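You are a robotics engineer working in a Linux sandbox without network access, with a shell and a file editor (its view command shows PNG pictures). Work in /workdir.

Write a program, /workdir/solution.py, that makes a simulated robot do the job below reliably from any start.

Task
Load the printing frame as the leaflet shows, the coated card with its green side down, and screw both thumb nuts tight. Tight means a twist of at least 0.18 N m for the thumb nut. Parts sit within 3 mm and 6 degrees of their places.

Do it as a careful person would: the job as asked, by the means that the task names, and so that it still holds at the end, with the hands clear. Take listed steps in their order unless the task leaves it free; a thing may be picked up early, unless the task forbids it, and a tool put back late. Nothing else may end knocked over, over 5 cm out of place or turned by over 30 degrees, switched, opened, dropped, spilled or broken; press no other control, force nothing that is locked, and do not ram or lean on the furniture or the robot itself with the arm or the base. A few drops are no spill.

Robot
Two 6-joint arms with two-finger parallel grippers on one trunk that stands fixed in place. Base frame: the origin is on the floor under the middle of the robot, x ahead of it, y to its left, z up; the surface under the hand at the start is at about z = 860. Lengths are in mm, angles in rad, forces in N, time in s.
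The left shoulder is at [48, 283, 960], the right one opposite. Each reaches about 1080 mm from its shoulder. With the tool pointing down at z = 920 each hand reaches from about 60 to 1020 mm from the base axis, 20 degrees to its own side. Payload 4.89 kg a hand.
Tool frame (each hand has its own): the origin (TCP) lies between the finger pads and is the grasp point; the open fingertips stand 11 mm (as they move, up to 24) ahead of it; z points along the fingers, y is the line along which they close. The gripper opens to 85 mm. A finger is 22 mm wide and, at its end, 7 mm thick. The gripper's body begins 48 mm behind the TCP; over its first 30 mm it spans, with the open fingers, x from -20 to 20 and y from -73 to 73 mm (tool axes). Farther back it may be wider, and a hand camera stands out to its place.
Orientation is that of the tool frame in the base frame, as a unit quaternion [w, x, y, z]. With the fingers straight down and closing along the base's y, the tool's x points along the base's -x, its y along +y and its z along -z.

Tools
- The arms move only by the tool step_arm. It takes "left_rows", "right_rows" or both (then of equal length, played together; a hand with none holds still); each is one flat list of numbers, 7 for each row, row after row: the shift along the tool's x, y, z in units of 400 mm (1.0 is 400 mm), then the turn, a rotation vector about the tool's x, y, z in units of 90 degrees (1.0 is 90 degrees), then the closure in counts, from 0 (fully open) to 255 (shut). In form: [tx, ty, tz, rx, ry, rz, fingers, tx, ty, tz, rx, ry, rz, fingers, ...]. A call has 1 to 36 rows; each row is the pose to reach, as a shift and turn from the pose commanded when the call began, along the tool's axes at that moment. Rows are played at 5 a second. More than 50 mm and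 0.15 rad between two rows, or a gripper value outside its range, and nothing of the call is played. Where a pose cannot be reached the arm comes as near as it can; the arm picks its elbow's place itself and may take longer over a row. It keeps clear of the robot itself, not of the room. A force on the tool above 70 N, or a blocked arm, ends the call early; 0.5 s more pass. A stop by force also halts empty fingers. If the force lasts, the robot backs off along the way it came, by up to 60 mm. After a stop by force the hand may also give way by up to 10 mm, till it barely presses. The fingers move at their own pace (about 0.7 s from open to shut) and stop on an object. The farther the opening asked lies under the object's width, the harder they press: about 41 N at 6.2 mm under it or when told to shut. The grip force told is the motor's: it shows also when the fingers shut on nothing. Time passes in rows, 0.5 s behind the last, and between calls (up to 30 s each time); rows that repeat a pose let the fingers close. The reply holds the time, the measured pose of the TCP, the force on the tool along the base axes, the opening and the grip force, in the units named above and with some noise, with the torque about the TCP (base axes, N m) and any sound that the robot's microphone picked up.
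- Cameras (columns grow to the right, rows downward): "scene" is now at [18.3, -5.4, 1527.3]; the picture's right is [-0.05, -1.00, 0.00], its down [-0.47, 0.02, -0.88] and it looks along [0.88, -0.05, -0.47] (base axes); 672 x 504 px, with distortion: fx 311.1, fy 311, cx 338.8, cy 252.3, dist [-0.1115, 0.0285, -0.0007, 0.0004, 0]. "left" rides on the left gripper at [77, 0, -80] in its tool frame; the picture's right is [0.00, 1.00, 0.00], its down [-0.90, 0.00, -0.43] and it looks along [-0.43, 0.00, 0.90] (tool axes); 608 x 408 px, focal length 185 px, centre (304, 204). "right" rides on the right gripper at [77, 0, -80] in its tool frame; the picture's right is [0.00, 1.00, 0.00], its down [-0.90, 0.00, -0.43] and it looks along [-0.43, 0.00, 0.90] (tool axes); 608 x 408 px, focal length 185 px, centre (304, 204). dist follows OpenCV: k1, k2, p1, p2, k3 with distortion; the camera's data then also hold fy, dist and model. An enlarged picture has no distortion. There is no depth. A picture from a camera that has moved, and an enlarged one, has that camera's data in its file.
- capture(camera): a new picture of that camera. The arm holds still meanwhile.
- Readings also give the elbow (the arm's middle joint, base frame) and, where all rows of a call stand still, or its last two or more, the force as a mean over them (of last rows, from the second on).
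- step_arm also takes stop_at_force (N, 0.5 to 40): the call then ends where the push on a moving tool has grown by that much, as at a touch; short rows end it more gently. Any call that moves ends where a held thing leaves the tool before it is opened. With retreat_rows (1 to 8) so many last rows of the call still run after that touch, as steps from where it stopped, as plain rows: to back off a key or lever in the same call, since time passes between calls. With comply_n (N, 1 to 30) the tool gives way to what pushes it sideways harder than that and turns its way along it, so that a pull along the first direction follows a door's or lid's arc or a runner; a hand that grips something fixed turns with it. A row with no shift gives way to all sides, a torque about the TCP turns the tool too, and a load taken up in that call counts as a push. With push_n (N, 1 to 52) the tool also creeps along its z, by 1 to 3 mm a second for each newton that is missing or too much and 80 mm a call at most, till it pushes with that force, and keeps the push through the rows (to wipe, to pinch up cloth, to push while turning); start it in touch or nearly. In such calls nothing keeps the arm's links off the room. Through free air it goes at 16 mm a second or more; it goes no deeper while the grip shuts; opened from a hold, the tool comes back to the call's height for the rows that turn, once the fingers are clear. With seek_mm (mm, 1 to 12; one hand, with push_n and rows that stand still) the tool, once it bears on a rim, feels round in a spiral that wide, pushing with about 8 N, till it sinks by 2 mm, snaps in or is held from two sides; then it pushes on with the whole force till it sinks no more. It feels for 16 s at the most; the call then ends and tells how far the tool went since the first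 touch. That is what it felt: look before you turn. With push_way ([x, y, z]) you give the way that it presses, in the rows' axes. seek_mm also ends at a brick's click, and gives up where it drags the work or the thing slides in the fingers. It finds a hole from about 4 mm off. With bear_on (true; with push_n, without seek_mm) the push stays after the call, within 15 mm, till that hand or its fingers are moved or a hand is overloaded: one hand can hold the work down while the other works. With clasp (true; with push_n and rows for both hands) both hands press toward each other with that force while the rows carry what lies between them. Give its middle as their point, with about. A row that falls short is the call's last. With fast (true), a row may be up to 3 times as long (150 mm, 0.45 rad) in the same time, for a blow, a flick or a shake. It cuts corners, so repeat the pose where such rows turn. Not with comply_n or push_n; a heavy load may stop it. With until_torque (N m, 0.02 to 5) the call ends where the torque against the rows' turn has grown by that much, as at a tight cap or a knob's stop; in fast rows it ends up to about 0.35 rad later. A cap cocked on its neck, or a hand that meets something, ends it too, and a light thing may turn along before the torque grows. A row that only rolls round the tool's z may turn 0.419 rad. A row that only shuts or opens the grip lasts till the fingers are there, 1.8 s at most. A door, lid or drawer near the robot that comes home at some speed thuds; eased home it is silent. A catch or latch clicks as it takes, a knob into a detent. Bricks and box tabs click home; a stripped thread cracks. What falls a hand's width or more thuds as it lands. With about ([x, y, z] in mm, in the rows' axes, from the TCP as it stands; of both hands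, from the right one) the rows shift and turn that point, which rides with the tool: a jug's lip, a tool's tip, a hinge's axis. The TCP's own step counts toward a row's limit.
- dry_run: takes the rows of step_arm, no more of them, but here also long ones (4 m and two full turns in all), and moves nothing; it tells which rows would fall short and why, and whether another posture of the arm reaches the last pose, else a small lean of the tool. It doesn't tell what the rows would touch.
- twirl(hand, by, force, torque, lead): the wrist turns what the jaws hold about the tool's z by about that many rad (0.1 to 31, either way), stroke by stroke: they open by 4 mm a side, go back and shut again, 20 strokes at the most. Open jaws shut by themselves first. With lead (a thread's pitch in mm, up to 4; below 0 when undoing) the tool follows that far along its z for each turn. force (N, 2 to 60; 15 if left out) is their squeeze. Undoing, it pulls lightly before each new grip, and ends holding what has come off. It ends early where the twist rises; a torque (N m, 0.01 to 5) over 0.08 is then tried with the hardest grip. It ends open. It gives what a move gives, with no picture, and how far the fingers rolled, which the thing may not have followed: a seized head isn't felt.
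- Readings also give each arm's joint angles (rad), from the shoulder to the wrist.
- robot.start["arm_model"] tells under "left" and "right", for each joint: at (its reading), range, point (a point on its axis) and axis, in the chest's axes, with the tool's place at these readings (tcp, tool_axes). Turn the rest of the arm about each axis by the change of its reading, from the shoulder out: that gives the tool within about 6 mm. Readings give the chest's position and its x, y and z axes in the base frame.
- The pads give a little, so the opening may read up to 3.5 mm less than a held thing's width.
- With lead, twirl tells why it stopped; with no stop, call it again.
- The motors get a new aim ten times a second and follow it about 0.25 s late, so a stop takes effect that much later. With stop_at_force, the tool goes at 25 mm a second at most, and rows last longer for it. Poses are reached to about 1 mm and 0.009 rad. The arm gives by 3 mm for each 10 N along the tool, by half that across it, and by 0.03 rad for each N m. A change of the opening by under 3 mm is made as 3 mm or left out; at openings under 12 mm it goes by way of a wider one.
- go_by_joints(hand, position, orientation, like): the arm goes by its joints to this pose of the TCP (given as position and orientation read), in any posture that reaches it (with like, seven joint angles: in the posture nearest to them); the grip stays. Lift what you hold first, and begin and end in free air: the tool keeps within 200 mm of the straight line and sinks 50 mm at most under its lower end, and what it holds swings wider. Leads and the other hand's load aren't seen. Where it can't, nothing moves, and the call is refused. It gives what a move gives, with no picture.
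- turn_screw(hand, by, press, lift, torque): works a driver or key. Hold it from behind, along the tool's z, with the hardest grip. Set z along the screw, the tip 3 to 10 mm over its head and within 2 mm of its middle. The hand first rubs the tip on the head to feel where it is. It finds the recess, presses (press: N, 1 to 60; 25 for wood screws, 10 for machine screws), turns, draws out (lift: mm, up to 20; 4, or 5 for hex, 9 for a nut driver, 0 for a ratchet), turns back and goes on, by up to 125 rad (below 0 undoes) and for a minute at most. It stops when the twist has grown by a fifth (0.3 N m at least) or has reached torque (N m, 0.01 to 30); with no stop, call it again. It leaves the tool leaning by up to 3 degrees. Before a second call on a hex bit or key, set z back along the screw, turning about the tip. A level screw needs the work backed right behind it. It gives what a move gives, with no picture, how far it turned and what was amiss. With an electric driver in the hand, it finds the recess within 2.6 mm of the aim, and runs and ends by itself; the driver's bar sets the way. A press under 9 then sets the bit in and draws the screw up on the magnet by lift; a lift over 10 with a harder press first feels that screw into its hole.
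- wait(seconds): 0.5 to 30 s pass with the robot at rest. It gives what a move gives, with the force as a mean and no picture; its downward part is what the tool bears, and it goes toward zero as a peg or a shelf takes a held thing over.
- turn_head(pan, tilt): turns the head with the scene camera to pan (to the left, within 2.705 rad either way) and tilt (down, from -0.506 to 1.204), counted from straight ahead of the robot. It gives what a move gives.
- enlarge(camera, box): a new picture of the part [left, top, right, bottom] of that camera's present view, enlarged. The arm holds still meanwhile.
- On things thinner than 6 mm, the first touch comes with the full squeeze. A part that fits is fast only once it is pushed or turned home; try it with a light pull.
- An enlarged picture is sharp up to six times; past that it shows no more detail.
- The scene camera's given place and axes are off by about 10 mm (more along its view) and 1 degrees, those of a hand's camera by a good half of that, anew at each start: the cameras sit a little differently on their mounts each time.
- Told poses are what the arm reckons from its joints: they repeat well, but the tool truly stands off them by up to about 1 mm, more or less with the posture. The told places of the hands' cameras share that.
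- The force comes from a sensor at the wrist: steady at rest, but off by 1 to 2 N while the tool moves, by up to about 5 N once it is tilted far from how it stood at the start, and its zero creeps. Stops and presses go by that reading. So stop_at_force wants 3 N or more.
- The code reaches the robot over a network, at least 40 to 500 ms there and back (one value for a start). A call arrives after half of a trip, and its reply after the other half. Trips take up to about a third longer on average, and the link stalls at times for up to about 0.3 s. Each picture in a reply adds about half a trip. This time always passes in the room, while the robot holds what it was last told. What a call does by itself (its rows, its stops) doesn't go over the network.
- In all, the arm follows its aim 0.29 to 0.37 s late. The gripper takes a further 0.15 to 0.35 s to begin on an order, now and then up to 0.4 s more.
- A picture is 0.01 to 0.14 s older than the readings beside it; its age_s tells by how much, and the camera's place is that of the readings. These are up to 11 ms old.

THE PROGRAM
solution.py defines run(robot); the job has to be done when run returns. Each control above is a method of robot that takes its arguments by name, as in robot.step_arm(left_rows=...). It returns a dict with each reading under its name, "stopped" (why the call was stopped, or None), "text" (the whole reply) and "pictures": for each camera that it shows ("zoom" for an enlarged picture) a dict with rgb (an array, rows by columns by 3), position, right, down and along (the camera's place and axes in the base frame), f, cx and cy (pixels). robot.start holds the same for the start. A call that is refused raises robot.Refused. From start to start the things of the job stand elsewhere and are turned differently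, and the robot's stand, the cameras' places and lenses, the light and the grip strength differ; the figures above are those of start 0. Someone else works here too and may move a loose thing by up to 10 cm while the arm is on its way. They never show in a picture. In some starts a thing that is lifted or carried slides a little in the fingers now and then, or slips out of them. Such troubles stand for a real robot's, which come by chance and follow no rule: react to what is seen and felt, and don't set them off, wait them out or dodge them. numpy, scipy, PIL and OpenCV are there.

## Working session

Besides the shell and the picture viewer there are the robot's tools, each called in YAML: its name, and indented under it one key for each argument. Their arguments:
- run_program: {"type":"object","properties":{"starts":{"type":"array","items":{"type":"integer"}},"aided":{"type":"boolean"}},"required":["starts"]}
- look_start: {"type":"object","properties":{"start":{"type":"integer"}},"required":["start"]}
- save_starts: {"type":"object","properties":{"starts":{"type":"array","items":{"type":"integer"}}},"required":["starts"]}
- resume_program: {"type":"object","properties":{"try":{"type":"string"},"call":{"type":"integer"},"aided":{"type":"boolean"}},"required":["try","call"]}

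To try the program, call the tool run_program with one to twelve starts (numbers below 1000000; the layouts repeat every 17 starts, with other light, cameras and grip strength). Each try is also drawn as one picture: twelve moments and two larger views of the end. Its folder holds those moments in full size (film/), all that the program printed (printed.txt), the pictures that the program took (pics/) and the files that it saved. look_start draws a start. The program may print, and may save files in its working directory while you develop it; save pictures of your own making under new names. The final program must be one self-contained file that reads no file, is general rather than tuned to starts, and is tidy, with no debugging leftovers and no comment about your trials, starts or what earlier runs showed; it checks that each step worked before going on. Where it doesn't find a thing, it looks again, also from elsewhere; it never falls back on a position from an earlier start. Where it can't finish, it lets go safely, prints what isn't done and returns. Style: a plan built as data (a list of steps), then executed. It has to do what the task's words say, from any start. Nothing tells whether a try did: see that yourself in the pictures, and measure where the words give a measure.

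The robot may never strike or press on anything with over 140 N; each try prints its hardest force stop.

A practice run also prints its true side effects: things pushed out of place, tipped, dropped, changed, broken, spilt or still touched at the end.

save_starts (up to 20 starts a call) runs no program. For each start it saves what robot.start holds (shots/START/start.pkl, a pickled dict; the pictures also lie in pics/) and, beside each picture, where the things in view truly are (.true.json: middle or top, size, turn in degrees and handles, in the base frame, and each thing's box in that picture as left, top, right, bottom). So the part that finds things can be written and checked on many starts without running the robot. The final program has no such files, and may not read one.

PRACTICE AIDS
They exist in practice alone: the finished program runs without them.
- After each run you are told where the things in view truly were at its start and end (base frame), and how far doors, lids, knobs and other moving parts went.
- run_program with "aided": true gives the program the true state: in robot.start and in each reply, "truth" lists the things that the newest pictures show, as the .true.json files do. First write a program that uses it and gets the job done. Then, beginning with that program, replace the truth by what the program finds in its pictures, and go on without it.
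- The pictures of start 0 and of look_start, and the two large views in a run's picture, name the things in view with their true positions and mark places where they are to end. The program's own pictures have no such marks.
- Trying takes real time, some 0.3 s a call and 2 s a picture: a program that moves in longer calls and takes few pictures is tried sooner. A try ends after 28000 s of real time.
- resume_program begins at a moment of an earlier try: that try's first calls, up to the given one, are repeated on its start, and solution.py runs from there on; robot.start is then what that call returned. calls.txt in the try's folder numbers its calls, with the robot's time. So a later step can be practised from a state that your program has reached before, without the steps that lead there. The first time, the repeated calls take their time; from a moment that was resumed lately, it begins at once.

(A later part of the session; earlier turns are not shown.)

```bash
cd /workdir/runs; for r in 2009 2014; do awk '/== flip first/{f=1} f' 029_start$r/dev.txt | cut -c1-130 | grep "studied\|grip \|Setback\|==" | head -12; echo; done;  awk '/== flip first/{f=1} f' 029_start2006/dev.txt | cut -c1-130 | awk '$1<335' | grep "studied\|grip \|Setback\|==\|feel\|goal" | head -30
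```

```text
  77.1 #37 == flip first
  94.3 #42   r studied first nut [ 829.7 -306.6  869.7] yaw -0.0 tilt 1.3 | err [ 0.7 -2.5 -0.1] yaw 35 tilt 0 [0.12, 0.12, 0.12, 
 105.7 #47   r studied first nut [ 829.7 -306.5  869.9] yaw -0.0 tilt 1.3 | err [ 0.7 -2.5  0.2] yaw 35 tilt 0 [0.11, 0.11, 0.11, 
 105.7 #47 grip right off [-0.  -1.9 -5.2] toolz [-0.1 -3.2 -9.5] cam [ 0.  -9.5  3.2] (3.8s)
 149.1 #68   r studied first nut [710.4  28.  877.8] yaw -0.1 tilt 1.5 | err [ 1.3 -3.   0. ] yaw 37 tilt 0 [0.18, 0.18, 0.18, 0.1
 149.1 #68 grip right off [-0.9 -1.6 -5.2] toolz [-1.9 -3.1 -9.3] cam [-4.6 -8.1  3.6] (0.7s)
 186.9 #89   r studied first nut [710.3  27.8 877.9] yaw 0.0 tilt 1.6 | err [ 1.2 -2.3  0.1] yaw 39 tilt 0 [0.15, 0.15, 0.15, 0.15
 186.9 #89 grip right off [-0.9 -1.6 -5.2] toolz [-1.9 -3.1 -9.3] cam [-4.6 -8.1  3.7] (0.7s)
 224.2 #109   r studied first nut [710.5  28.5 878.1] yaw 0.0 tilt 2.0 | err [ 1.4 -2.6  0.4] yaw 43 tilt 0 [0.15, 0.15, 0.15, 0.1
 224.2 #109 grip right off [-0.9 -1.6 -5.2] toolz [-1.9 -3.2 -9.3] cam [-4.6 -8.   3.7] (0.4s)
 264.1 #132   r studied first nut [710.4  28.6 877.9] yaw 0.0 tilt 1.4 | err [ 1.3 -3.4  0.1] yaw 44 tilt 0 [0.16, 0.16, 0.16, 0.1
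 264.1 #132 grip right off [-0.9 -1.6 -5.2] toolz [-1.9 -3.1 -9.3] cam [-4.6 -8.1  3.6] (0.5s)

  90.3 #42 == flip first
 102.2 #47   r studied first nut [777.8  43.6 878.2] yaw 0.0 tilt 1.4 | err [-0.2 -1.4  0.5] yaw -54 tilt 0 [0.15, 0.15, 0.15, 0.1
 113.9 #52   r studied first nut [777.6  43.6 878.5] yaw 0.0 tilt 1.6 | err [-0.5 -1.4  0.7] yaw -54 tilt 0 [0.15, 0.15, 0.15, 0.1
 113.9 #52 grip right off [-0.5  1.8 -5.2] toolz [-1.1  3.1 -9.4] cam [-2.4  9.1  3.3] (1.0s)
 152.4 #74   r studied first nut [759.6  79.3 877.9] yaw 0.0 tilt 1.3 | err [-0.4 -1.8  0.2] yaw -56 tilt 0 [0.15, 0.15, 0.15, 0.1
 152.4 #74 grip right off [-0.5  1.8 -5.2] toolz [-1.   3.2 -9.4] cam [-2.4  9.1  3.3] (0.8s)
 187.9 #94   r studied first nut [760.6  79.2 878.2] yaw 0.0 tilt 1.1 | err [-0.4 -0.9  0.4] yaw -60 tilt 0 [0.15, 0.15, 0.15, 0.1
 187.9 #94 grip right off [-0.5  1.8 -5.2] toolz [-1.   3.2 -9.4] cam [-2.4  9.1  3.3] (0.9s)
 223.3 #114   r studied first nut [759.2  79.9 878.4] yaw 0.0 tilt 1.4 | err [ 0.1 -1.1  0.7] yaw -60 tilt 0 [0.16, 0.16, 0.16, 0.
 223.3 #114 grip right off [-0.5  1.8 -5.2] toolz [-1.1  3.2 -9.4] cam [-2.4  9.1  3.3] (0.9s)
 262.6 #137   r studied first nut [759.9  78.7 878.2] yaw 0.0 tilt 1.3 | err [-0.1 -1.3  0.4] yaw -61 tilt 0 [0.15, 0.15, 0.15, 0.
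 262.6 #137 grip right off [-0.5  1.8 -5.2] toolz [-1.   3.2 -9.4] cam [-2.4  9.1  3.3] (0.9s)

  88.5 #40 == flip first
 110.0 #45   r studied first nut [ 723.3 -331.5  877.5] yaw -0.2 tilt 2.3 | err [-1.8 -0.4 -0.2] yaw -89 tilt 0 [0.16, 0.16, 0.16,
 121.7 #50   r studied first nut [ 723.2 -331.3  877.8] yaw -0.0 tilt 2.4 | err [-1.9 -0.2  0. ] yaw -89 tilt 0 [0.17, 0.17, 0.17,
 121.7 #50 grip right off [-0.  -1.9 -5.2] toolz [-0.2 -3.1 -9.5] cam [ 0.1 -9.5  3.1] (1.0s)
 133.7 #54   feel False left [-0.5 -0.3  0.6] F [0.1 0.7 0.4]
 136.3 #56   goal rest [759.3 -19.8 874.5] 0 hold [-0.5  0.  19.2]
 138.2 #57 >> Setback: the right hand did not arrive: stopped in row 6 (right hand): the held thing left the tool; the commanded p
 141.1 #59 == flip first
 177.1 #75   r studied first nut [ 681.6 -297.7  863.8] yaw -180.0 tilt 179.1 | err [-43.4  33.4  -8.5] yaw -89 tilt 0 [0.37, 0.37
 198.2 #84   r studied first nut [ 681.5 -297.7  864. ] yaw -180.0 tilt 178.8 | err [-43.4  33.4  -8.3] yaw -89 tilt 0 [0.38, 0.38
 198.2 #84 == set the first nut on a stud
 222.1 #93   r studied first nut [ 681.6 -297.7  863.9] yaw -180.0 tilt 179.0 | err [-43.4  33.3  -8.4] yaw -89 tilt 0 [0.36, 0.36
 222.1 #93 grip right off [-4.8  4.8  0.5] toolz [-5.5 -5.5 -6.3] cam [-4.5 -4.4  7.8] (28.6s)
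 261.0 #97   feel True left [-0.1 -0.3  3.5] F [0.2 0.6 0. ]
 263.7 #99   goal rest [759.3 -19.8 877.2] -180 hold [-7.4  0.  20. ]
 265.7 #100 >> Setback: the right hand did not arrive: stopped in row 6 (right hand): the held thing left the tool; the commanded 
 268.8 #102 == set the first nut on a stud
 302.3 #117   r studied first nut [ 682.6 -297.5  863.9] yaw -89.6 tilt 179.1 | err [-1.4 -0.4 -0.4] yaw 67 tilt 180 [0.37, 0.37, 
 302.3 #117 grip right off [-4.8 -4.8  0.5] toolz [-5.4 -5.5 -6.3] cam [-4.4 -4.5  7.8] (25.1s)
```

```bash
cd /workdir/runs; for r in 25 28; do echo "--- $r"; grep "==\|Setback\|inspect\|Looking" 029_start$r/dev.txt | cut -c1-150 | awk '$1>440'; grep twist 029_start$r/dev.txt | tail -8 | cut -c1-150; done
```

```text
--- 25
 448.7 #253 >> Looking again: a nut is too much hidden.
 466.8 #263 == run the first nut down
 476.1 #267   inspect left first nut lean 6 clear 6.00 [875.  24. 908.] yaw -0.1 tilt 0.0 | err [ 1.   0.  -0.8] yaw -74 tilt 0 0.26
 589.5 #331   inspect left first nut lean 6 clear 1.61 [876.7  23.5 903.4] yaw -0.1 tilt 0.1 | err [ 0.7  0.5 -0.4] yaw -73 tilt 0 0.3
 589.5 #331 == set the second nut on a stud
 619.6 #345 >> Looking again: a nut is not where it was.
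 619.6 #346 >> Looking again: the second nut does not lie as it did.
 619.6 #347 >> Looking again: a nut is not where it was.
 619.6 #348 >> Setback: the outline of the frame does not fit.
 624.8 #351 == set the second nut on a stud
 639.9 #358 == run the second nut down
 643.5 #361   inspect left second nut lean 0 clear 7.22 [875.8 134.6 910. ] yaw -0.2 tilt 0.0 | err [-0.2 -0.4  1.2] yaw -15 tilt 0 0.21
 757.4 #427   inspect left second nut lean 0 clear 3.73 [874.9 134.8 906.3] yaw -0.2 tilt 0.1 | err [-0.1 -0.2  2.5] yaw -6 tilt 0 0.38
 792.5 #447   inspect left second nut lean 0 clear 0.92 [875.8 134.8 903. ] yaw -0.6 tilt 0.0 | err [ 0.8 -1.2  0.3] yaw 60 tilt 0 0.48
 792.5 #447 == tighten both nuts
 935.8 #503   inspect left first nut lean 6 clear 1.05 [875.4  23.9 903.2] yaw -0.7 tilt 0.1 | err [ 0.4 -0.1 -0.5] yaw -83 tilt 0 0.33
 938.2 #506   inspect left second nut lean 0 clear 1.28 [875.5 135.4 903.5] yaw -0.6 tilt 0.0 | err [-0.5 -0.6  0.7] yaw -1 tilt 0 0.29
 938.2 #506 == take the hands clear
 841.4 #464   twist l first nut 0.28 65 [-0.1  0.9]2 [-0.7  2.3]0 [ 2.1 -0.9]-5 [ 1.2 -0.5]0
 858.9 #469   twist l second nut 0.28 inf [1.2 0.2]2 [0.9 0. ]8 [1.4 1.2]28 [1.1 0.5]2
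 870.2 #475   twist l first nut 0.28 7 [0.3 0.4]4 [0.  2.3]3 [1.5 0.6]-3 [0.6 0.4]4
 886.6 #480   twist l second nut 0.28 inf [1.1 0.4]5 [0.7 0.4]5 [0.9 0.6]31 [1.2 0.3]2
 897.0 #485   twist l first nut 0.28 11 [0.6 1.2]3 [1.3 1.5]2 [1.  0.8]-2 [0.3 0.5]5
 913.7 #490   twist l second nut 0.28 inf [1.1 0.1]4 [1.  0.1]5 [4.2 0.3]27 [1.2 0. ]2
 924.3 #495   twist l first nut 0.28 14 [0.4 1.2]2 [0.8 1.2]2 [0.9 1.1]-4 [0.4 0.8]5
 933.7 #500   twist l second nut 0.28 31 [0.9 0.8]3 [0.6 0.5]4 [1.  0.5]1 [1.2 0.7]2
--- 28
 464.5 #233 >> Setback: the right hand did not arrive: stopped in row 12 (right hand): the held thing left the tool; the commanded pose is now the mea
 467.9 #235 == set the first nut on a stud
 633.2 #310 == run the first nut down
 638.7 #313   inspect right first nut lean 0 clear 5.71 [873.1 -72.5 906.9] yaw 0.0 tilt 0.0 | err [-0.9  2.5 -1.9] yaw -75 tilt 0 0.34
 773.4 #378   inspect right first nut lean 0 clear 1.26 [873.  -72.8 903.4] yaw -0.2 tilt 0.0 | err [-1.   2.2 -1.3] yaw 38 tilt 0 0.34
 773.4 #378 == set the second nut on a stud
 808.9 #391 >> Setback: the right hand did not arrive: stopped in row 4 (right hand): the held thing left the tool; the commanded pose is now the meas
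 812.0 #393 == set the second nut on a stud
 851.3 #406 >> Setback: the right hand did not arrive: stopped in row 17 (right hand): the held thing left the tool; the commanded pose is now the mea
 854.6 #408 == set the second nut on a stud
 860.9 #411 >> Looking again: a nut is not where it was.
1002.8 #465 >> Looking again: a nut is not where it was.
1132.3 #509 >> Looking again: the second nut does not lie as it did.
1135.8 #513 >> Looking again: a nut is not where it was.
1160.4 #528 == run the second nut down
1171.3 #532   inspect left second nut lean 2 clear 7.21 [872.7  36.7 905.4] yaw -0.1 tilt 0.0 | err [ 0.7 -0.3 -3.3] yaw -37 tilt 0 0.5
1304.1 #596   inspect left second nut lean 2 clear 3.68 [873.7  35.8 902.1] yaw -0.5 tilt 0.1 | err [ 0.7 -0.2 -1.7] yaw -41 tilt 0 0.54
1347.1 #617   inspect left second nut lean 2 clear 0.82 [873.2  35.7 899.7] yaw -0.9 tilt 0.0 | err [ 0.2 -0.3 -3. ] yaw 49 tilt 0 0.48
1347.1 #617 == tighten both nuts
1334.5 #610   twist l second nut 0.15 inf [-0.5  0.6]0 [-0.4  0.7]1 [0.5 0.1]4 [-0.3  0.4]2
1342.8 #614   twist l second nut 0.15 98 [-0.5  0.5]1 [0.2 0.3]1 [-1.1  1.8]0 [-0.3  0.6]1
1372.6 #623   twist r first nut 0.28 inf [ 0.7 -0.1]3 [-1.5  0. ]3 [-4.  -3.9]5 [ 0.4 -0.5]1
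1395.6 #630   twist l second nut 0.28 54 [-0.3  0.3]3 [-1.4  1. ]10 [0.2 0.4]18 [-0.5  0.6]2
1421.0 #636   twist r first nut 0.28 inf [ 0.7 -0.3]2 [1.3 0.1]0 [-3.9 -0.5]3 [1.  0.2]1
1438.2 #642   twist l second nut 0.28 1 [-0.6  0.5]2 [-1.2  0.6]7 [-0.4  0.7]4 [-0.5  0.7]1
1465.5 #649   twist r first nut 0.28 103 [0.5 0.3]2 [ 0.5 -0.3]3 [ 0.8 -0.2]-8 [ 0.6 -0.2]1
1482.7 #655   twist l second nut 0.28 6 [-0.4  0.6]3 [-1.1  2. ]3 [-0.8  0.4]-8 [-0.7  0.6]1
```

```bash
cd /workdir/runs; awk '($1>460 && $1<635) || ($1>805 && $1<1162)' 029_start28/dev.txt | grep -v "sees frame\|goal\|>> Look\|stopped:\|grasped\|study_nut FAILED" | sed 's/ \[0\.[0-9, .]*\]\?$//' | cut -c1-140
```

```text
 464.5 #233 >> Setback: the right hand did not arrive: stopped in row 12 (right hand): the held thing left the tool; the commanded pose is n
 467.9 #235 == set the first nut on a stud
 478.4 #240   r studied first nut [ 802.1 -150.4  878.5] yaw 115.4 tilt 143.5 | err [-1.4  1.  -0.3] yaw -53 tilt 146
 478.4 #240 grip right off [ 3.7 -3.7  1.9] toolz [ 4.9 -2.5 -8.3] cam [-7.6  3.5 -5.5] (26.6s)
 508.9 #242   r sees first nut [ 802.2 -150.4  878.7] yaw 115.7 tilt 143.5 | err [-1.3  1.  -0.1] yaw -53 tilt 146
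 514.6 #244   feel False left [ 0.1 -0.3  0.3] F [-1.6  2.   1.2]
 522.1 #248   r sees first nut [749.5 -22.5 934.8] yaw 179.9 tilt 91.1 | err [-1.7  1.5  2.9] yaw -12 tilt 100
 524.8 #250   r sees first nut [757.8 -18.8 887.4] yaw 179.9 tilt 91.1 | err [-2.5  2.2  2.5] yaw -12 tilt 99
 530.3 #252   r sees first nut [758.5 -16.8 936.7] yaw -89.8 tilt 90.6 | err [-2.6 -0.   2.7] yaw 78 tilt 98
 533.1 #254   r sees first nut [758.4 -19.3 887.5] yaw -90.6 tilt 90.8 | err [-1.6  0.4  2.6] yaw 77 tilt 97
 536.6 #256   feel True left [0.  0.6 5.3] F [-0.5  0.9 -1. ]
 544.9 #262   feel True left [-0.7  0.3  5.2] F [-0.9  1.5 -1.1]
 553.3 #268   feel True left [-0.7  0.1  5.2] F [-0.3  1.8 -1.5]
 561.7 #274   feel True left [0.1 0.3 5. ] F [-1.   1.4 -1.5]
 565.9 #277   feel True left [-0.1 -0.1  4.9] F [-0.3  1.7 -1.8]
 585.8 #286   r studied first nut [764.6 -19.1 880.9] yaw -93.1 tilt 89.0 | err [-1.2  0.6 -0.2] yaw 87 tilt 90
 585.8 #286 grip right off [ 3.6 -2.1 -3.5] toolz [ 0.3  6.3 -7.8] cam [-0.6 -7.8 -6.3] (1.3s)
 592.7 #288   r sees first nut [764.8 -18.9 880.2] yaw -93.4 tilt 89.7 | err [-1.   0.9 -0.8] yaw 87 tilt 90
 598.5 #290   feel False left [ 0.1 -0.1 -0.2] F [-0.6 -0.7  0.4]
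 609.5 #295   r sees first nut [873.1 -73.7 932.4] yaw 120.6 tilt 0.1 | err [-0.9  1.3 -1.4] yaw -75 tilt 1
 612.5 #298   r sees first nut [873.  -74.7 924.1] yaw 120.0 tilt 0.2 | err [-1.   1.3 -1.6] yaw -75 tilt 1
 617.8 #301   feel False left [0.2 0.5 0.1] F [-1.9 -1.8  1.4]
 633.2 #310   r studied first nut [873.4 -74.1 908.8] yaw 0.0 tilt 1.3 | err [-0.7  0.8  0. ] yaw -75 tilt 0
 633.2 #310 >> Done: set the first nut on a stud.
 633.2 #310 == run the first nut down
 808.9 #391 >> Setback: the right hand did not arrive: stopped in row 4 (right hand): the held thing left the tool; the commanded pose is no
 812.0 #393 == set the second nut on a stud
 827.3 #399   r studied second nut [ 715.9 -346.6  870.8] yaw -3.3 tilt 8.7 | err [-1.1  0.8  0.1] yaw -76 tilt 8
 827.3 #399 grip right off [-0.  -6.2 -2.8] toolz [-0.3 -3.6 -9.3] cam [-0.5 -9.3  3.6] (4.5s)
 837.4 #401   r sees second nut [ 716.  -346.1  871.9] yaw -3.3 tilt 8.6 | err [-1.   1.3  1.2] yaw -76 tilt 8
 843.2 #403   feel False left [-0.5  0.1  0.7] F [ 0.3  1.3 -1.3]
 851.3 #406 >> Setback: the right hand did not arrive: stopped in row 17 (right hand): the held thing left the tool; the commanded pose is n
 854.6 #408 == set the second nut on a stud
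 860.9 #411   sight_nut FAILED a nut is not where it was
 860.9 #411 search second nut
 863.4 #414   sight_nut FAILED a nut is too much hidden
 863.4 #415   recognise second nut [ 778.4 -157.5  877.4] yaw -108.4 tilt 5.6 | err [-0.4  2.7 -0.3] yaw -26 tilt 180 0.16
 876.8 #420   r studied second nut [ 778.2 -158.5  872.4] yaw -90.5 tilt 178.5 | err [-0.8  1.4  0.2] yaw -26 tilt 180
 876.8 #420 grip right off [-8.3  0.  -3.3] toolz [-0.2 -8.6 -5. ] cam [ 0.2 -5.   8.6] (53.0s)
 910.1 #422   r sees second nut [ 777.8 -158.4  872.7] yaw -90.5 tilt 179.0 | err [-1.2  1.6  0.4] yaw -26 tilt 180
 916.1 #424   feel True left [0.3 0.5 2.5] F [-0.4  2.9 -1.2]
 925.3 #428   r sees second nut [758.5 -15.5 932.7] yaw 179.7 tilt 89.9 | err [-0.2  1.5 -0.3] yaw -1 tilt 90
 927.9 #430   r sees second nut [758.9 -15.9 886.3] yaw 179.8 tilt 89.7 | err [ 1.1  1.1 -0.7] yaw -1 tilt 90
 931.7 #432   feel False left [-0.1 -0.1  1.8] F [-1.1  1.6  4.8]
 947.7 #440   r studied second nut [756.2 -21.4 880.2] yaw -0.2 tilt 89.7 | err [-0.6  0.7 -0.8] yaw -1 tilt 90
 947.7 #440 grip right off [ 1.9 -3.3 -5.6] toolz [-3.4 -0.  -9.4] cam [ 9.4 -0.1 -3.4] (2.4s)
 959.3 #443   r sees second nut [756.2 -21.  880.5] yaw -0.8 tilt 89.9 | err [-0.5  1.  -0.6] yaw -1 tilt 90
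 965.0 #445   feel False left [-0.7 -0.1 -0.6] F [ 0.9 -0.1 -1.5]
 973.6 #449   r sees second nut [873.5  38.4 936.4] yaw 29.7 tilt 0.3 | err [-0.5  0.4 -2.4] yaw -77 tilt 0
 976.4 #452   r sees second nut [871.6  37.6 924. ] yaw 29.8 tilt 0.4 | err [ 0.6  0.6 -1.8] yaw -77 tilt 0
 981.4 #455   feel True left [ 0.1 -0.1  8.4] F [-2.2  4.5  2.5]
 983.6 #456   feel False left [ 0.2  0.4 10.4] F [-2.4  4.1  1.1]
1002.8 #465   sight_nut FAILED a nut is not where it was
1002.8 #465 search second nut
1005.4 #468   sight_nut FAILED a nut is too much hidden
1005.4 #468   recognise second nut False 9
1011.2 #471   sight_nut FAILED a nut is too much hidden
1011.2 #472   recognise second nut [833.6 131.1 876.7] yaw 29.6 tilt 3.7 | err [-3.5 -2.1 -1. ] yaw 51 tilt 180 0.11
1029.7 #478   l studied second nut [835.7 132.6 871.1] yaw -89.4 tilt 178.8 | err [-1.3 -0.3 -1.1] yaw 51 tilt 180
1029.7 #478 grip left off [ 8.   2.1 -3.3] toolz [ 2.1  8.3 -5.2] cam [1.4 5.  8.6] (47.6s)
1063.2 #480   l sees second nut [836.  133.9 870.6] yaw -89.4 tilt 179.6 | err [-1.   0.9 -1.6] yaw 51 tilt 180
1069.2 #482   feel True left [0.1 0.2 2.2] F [-2.9  1.3 -1.5]
1077.6 #486   l sees second nut [755.7 -18.6 933.5] yaw -90.5 tilt 89.8 | err [-1.3 -1.9 -2.5] yaw 89 tilt 90
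1080.3 #488   l sees second nut [756.4 -18.9 887. ] yaw -90.6 tilt 89.5 | err [-0.6 -2.1 -2.1] yaw 89 tilt 90
1084.1 #490   feel True left [-0.3  0.   2.5] F [1.3 0.  2.6]
1102.9 #499   l studied second nut [750.9 -15.7 879.4] yaw -179.8 tilt 91.2 | err [-1.2  0.  -1.5] yaw -90 tilt 90
1102.9 #499 grip right off [-0.  -4.2 -3.5] toolz [-0.1  6.6 -7.5] cam [ 0.1 -7.5 -6.6] (1.5s)
1115.1 #502   r sees second nut [750.9 -14.9 880.4] yaw -179.7 tilt 91.5 | err [-1.1  0.9 -0.5] yaw -90 tilt 90
1121.0 #504   feel False left [ 0.1  0.3 -0.2] F [ 0.3 -0.9  0.6]
1132.3 #509   measure FAILED the second nut does not lie as it did
1132.3 #510   r sees second nut [870.2  38.3 931.3] yaw 179.5 tilt 2.6 | err [-1.7  1.4 -2.4] yaw -37 tilt 1
1135.8 #513   sight_nut FAILED a nut is not where it was
1135.8 #513   measure FAILED a nut is not where it was
1135.8 #514   r sees second nut [873.3  38.  923.2] yaw 180.0 tilt 4.1 | err [ 0.2  1.1 -1.6] yaw -36 tilt 2
1144.8 #519   feel False left [ 0.7 -0.1  1.2] F [ 0.9 -0.4  3. ]
1160.4 #528   r studied second nut [871.1  37.8 908.8] yaw 0.0 tilt 1.6 | err [-1.   0.7  0. ] yaw -37 tilt 0
1160.4 #528 >> Done: set the second nut on a stud.
1160.4 #528 == run the second nut down
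```

```bash
cd /workdir/dev; wc -l p*.py; cat build.sh; cat p1_base.py p2_arm.py
```

```text
   96 p1_base.py
  143 p2_arm.py
  212 p3_kit.py
  269 p4_vision.py
  253 p5_plan.py
  536 p6_job.py
 1509 total
#!/bin/bash
# build.sh [final | dev [extra.py ...]]
cd /workdir/dev
cat p1_base.py p2_arm.py p3_kit.py p4_vision.py p5_plan.py p6_job.py > ../solution.py
if [ "$1" != final ]; then shift; cat debug.py "$@" >> ../solution.py; fi
python -m py_compile ../solution.py && wc -l ../solution.py
"""Load the printing frame and screw its two thumb nuts tight.

Lengths are in mm and angles in degrees unless a name says otherwise.  A pose is a 4 x 4 matrix.
A flat part has x across it, y along it and z out of its upper face; a nut has z out of its head.
"""
from collections import namedtuple
from dataclasses import dataclass
from functools import cache, cached_property
from itertools import chain, cycle, product

import cv2
import numpy as np
from scipy import ndimage
from scipy.optimize import least_squares
from scipy.spatial.transform import Rotation
from scipy.special import expit

X, Y, Z = np.eye(3)


class Trouble(Exception):
    """A step did not work out."""


# ---------------------------------------------------------------- geometry

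def unit(v):
    return np.asarray(v, float) / np.linalg.norm(v, axis=-1, keepdims=True)


def pose(position=(0, 0, 0), axes=np.eye(3)):
    result = np.eye(4)
    result[:3, :3], result[:3, 3] = axes, position
    return result


def shift(x=0.0, y=0.0, z=0.0):
    return pose((x, y, z))


def spin(rotation_vector):
    return pose(axes=cv2.Rodrigues(np.array(rotation_vector, float))[0])


def turn(axis, degrees):
    return spin(np.asarray(axis) * np.radians(degrees))


def inverse(a):
    return pose(-a[:3, :3].T @ a[:3, 3], a[:3, :3].T)


def apply(a, points):
    return np.asarray(points, float) @ a[:3, :3].T + a[:3, 3]


def rotation_vector(a):
    return Rotation.from_matrix(a[:3, :3]).as_rotvec()


def nudged(a, change):
    """The pose a, shifted by change[:3] and turned by change[3:] (rad) in its own axes."""
    return a @ pose(change[:3]) @ spin(change[3:])


def gap(a, b):
    """Distance and angle between two poses."""
    between = inverse(a) @ b
    return np.linalg.norm(between[:3, 3]), np.degrees(np.linalg.norm(rotation_vector(between)))


def angle(u, v):
    return np.degrees(np.arccos(np.clip(unit(u) @ unit(v), -1, 1)))


def yaw_of(a):
    return np.degrees(np.arctan2(-a[0, 1], a[1, 1]))


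def levelled(a):
    return pose(a[:3, 3]) @ turn(Z, yaw_of(a))


def upright(position, axis):
    """The pose at a position whose z is swung the shortest way onto an axis."""
    side = np.cross(Z, axis)
    swing = turn(unit(side) if np.linalg.norm(side) > 1e-9 else X, angle(Z, axis))
    return pose(position) @ swing


def pointing_down(yaw, lean=0.0):
    """Tool axes.  A positive lean swings the fingers toward the camera's side, raising the camera."""
    return turn(Z, yaw) @ turn(Y, 180 + lean)


OVER, HALF_TURN = turn(Y, 180), turn(Z, 180)


# ---------------------------------------------------------------- arms

UPPER_ARM, FOREARM, WRIST_LINK, HAND_LENGTH, ARM_OFFSET = 425.0, 392.2, 99.7, 242.1, 133.3
FULL_OPENING, PAD_HALF = 85.3, 11.0
SQUEEZE, FIRM_SQUEEZE, GRIP_ROOM = 3.5, 7.0, 10.0
ARM_GIVE = 0.15  # mm for each newton across the tool


def fingertip_lead(opening):
    """How far the fingertips stand ahead of the tool's origin."""
    return np.sqrt(57.5 ** 2 - (opening / 2 - 5.5) ** 2) - 33.0


def closing_advance(width):
    """How far the fingertips move ahead while they close on a thing."""
    return fingertip_lead(width) - fingertip_lead(width + GRIP_ROOM)


def swing_and_roll(tool):
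    """Split tool axes into a swing away from straight down and a yaw about the vertical."""
    swing = upright((0, 0, 0), -tool[:3, 2])
    return rotation_vector(swing), yaw_of(inverse(swing) @ tool)


def poses_between(start, end, extra_roll, step, step_angle):
    (swing0, roll0), (swing1, roll1) = swing_and_roll(start), swing_and_roll(end)
    roll = (roll1 - roll0 + 180) % 360 - 180 + extra_roll
    sweep = np.degrees(np.linalg.norm(swing1 - swing0))
    travel = end[:3, 3] - start[:3, 3]
    sweep = np.hypot(sweep, roll) + 0.4 * min(sweep, abs(roll))
    count = int(np.ceil(max(np.linalg.norm(travel) / step, sweep / step_angle, 1)))
    return [pose(start[:3, 3] + travel * t) @ spin(swing0 + (swing1 - swing0) * t)
            @ pointing_down(roll0 + roll * t) for t in np.arange(1, count + 1) / count]


class Arm:
    """One arm with its gripper: reach, paths and readings."""

    def __init__(self, robot, name, readings):
        self.robot, self.name, self.readings = robot, name, readings
        self.side = 1 if name == "left" else -1
        self.shoulder = np.add(robot.start["arm_model"][name]["point"][0], readings["chest position"])
        self.opening = FULL_OPENING

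    @property
    def tool(self):
        w, x, y, z = self.readings[f"{self.name}_orientation"]
        return pose(self.readings[f"{self.name}_position"], Rotation.from_quat([x, y, z, w]).as_matrix())

    @property
    def width(self):
        return self.readings[f"{self.name}_width"]

    @property
    def force(self):
        return np.array(self.readings[f"{self.name}_wrist_force"])

    def holds(self, width):
        return abs(self.width - width) < 1.9 and self.readings[f"{self.name}_grasp_force"] > 3

    def heading(self, point):
        """The direction from the shoulder to a point."""
        dx, dy = (np.asarray(point) - self.shoulder)[:2]
        return np.degrees(np.arctan2(dy, dx))

    def posture(self, tool):
        """Reach to spare (mm), the wrist's bend and its roll at a tool pose."""
        wrist = tool[:3, 3] - HAND_LENGTH * tool[:3, 2] - self.shoulder
        radius = max(np.hypot(wrist[0], wrist[1]), ARM_OFFSET)
        pan = np.arctan2(wrist[1], wrist[0]) + self.side * np.arcsin(ARM_OFFSET / radius)
        inward = self.side * np.array([np.sin(pan), -np.cos(pan), 0.0])
        link = self.side * unit(np.cross(inward, tool[:3, 2]))
        stretch = np.linalg.norm(wrist - WRIST_LINK * link - ARM_OFFSET * inward)
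        roll = np.degrees(np.arctan2(link @ tool[:3, 1], -link @ tool[:3, 0]))
        return min(UPPER_ARM + FOREARM - stretch, stretch - 200), angle(inward, tool[:3, 2]), roll

    def reaches(self, *tools, spare=10.0):
        return all(reach > spare and 20 < bend < 155 and abs(roll) < 163
                   for reach, bend, roll in map(self.posture, tools))

    def within_reach(self, tool):
        """The tool pose, drawn back toward the shoulder as far as the arm needs."""
        back = -unit((tool[:3, 3] - self.shoulder) * (1, 1, 0))
        poses = (pose(retreat * back) @ tool for retreat in range(0, 500, 5))
        return next((p for p in poses if self.reaches(p, spare=5)), tool)

    def path(self, start, end, step, step_angle):
        """Poses along a straight line, rolling whichever way the wrist allows."""
        for extra_roll in (0, -360, 360):
            poses = poses_between(start, end, extra_roll, step, step_angle)
            reach, bend, roll = np.array([self.posture(p) for p in [start] + poses]).T
            if reach[1:].min() > 1 and bend.min() > 10 and np.abs(roll[1:]).max() < 171 \
                    and np.abs(np.diff(roll)).max() < 45:
                return poses
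        raise Trouble(f"the {self.name} arm has no way to {end[:3, 3].round()}")

    def play(self, rows, **options):
        """Play (pose, opening) rows.  Returns why the arm stopped early, or None."""
        origin = self.tool
        while rows:
            numbers = []
            for tool, opening in rows[:36]:
                change = inverse(origin) @ tool
                swing = rotation_vector(change)
                if numbers and np.linalg.norm(swing) > 2.8:
                    break
                closure = np.clip(255 * (1 - opening / FULL_OPENING), 0, 255)
                numbers += [*(change[:3, 3] / 400), *(swing / (np.pi / 2)), closure]
            origin, self.opening = rows[len(numbers) // 7 - 1]
            rows = rows[len(numbers) // 7:]
            reply = self.robot.step_arm(**{f"{self.name}_rows": [float(n) for n in numbers]}, **options)
            self.readings.update(reply)
            if reply["stopped"]:
                return reply["stopped"]
        return None

    def move(self, *targets, step=40.0, step_angle=8.0, opening=None, **options):
        """Go through the targets in straight lines.  Returns why the arm stopped early, or None."""
        poses = [self.tool]
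        for target in targets:
            poses += self.path(poses[-1], target, step, step_angle)
        opening = self.opening if opening is None else opening
        return self.play([(p, opening) for p in poses[1:] + poses[-1:]], **options)

    def go(self, *targets, within=3.0, **options):
        """Move through free air and make sure of arriving."""
        stopped = self.move(*targets, **options)
        for _ in range(3):
            distance, degrees = gap(self.tool, targets[-1])
            if stopped or distance > 12 or (distance < within and degrees < 1.0):
                break
            stopped = self.move(targets[-1])
        if stopped or gap(self.tool, targets[-1])[0] > 3 + within:
            raise Trouble(f"the {self.name} hand did not arrive: {stopped}")

    def feel(self, target, force=4.0, step=2.0):
        """Creep toward a target.  Returns whether something was touched on the way."""
        return self.move(target, step=step, step_angle=2.0, stop_at_force=force) is not None

    def fingers(self, opening):
        self.play([(self.tool, opening)])
```

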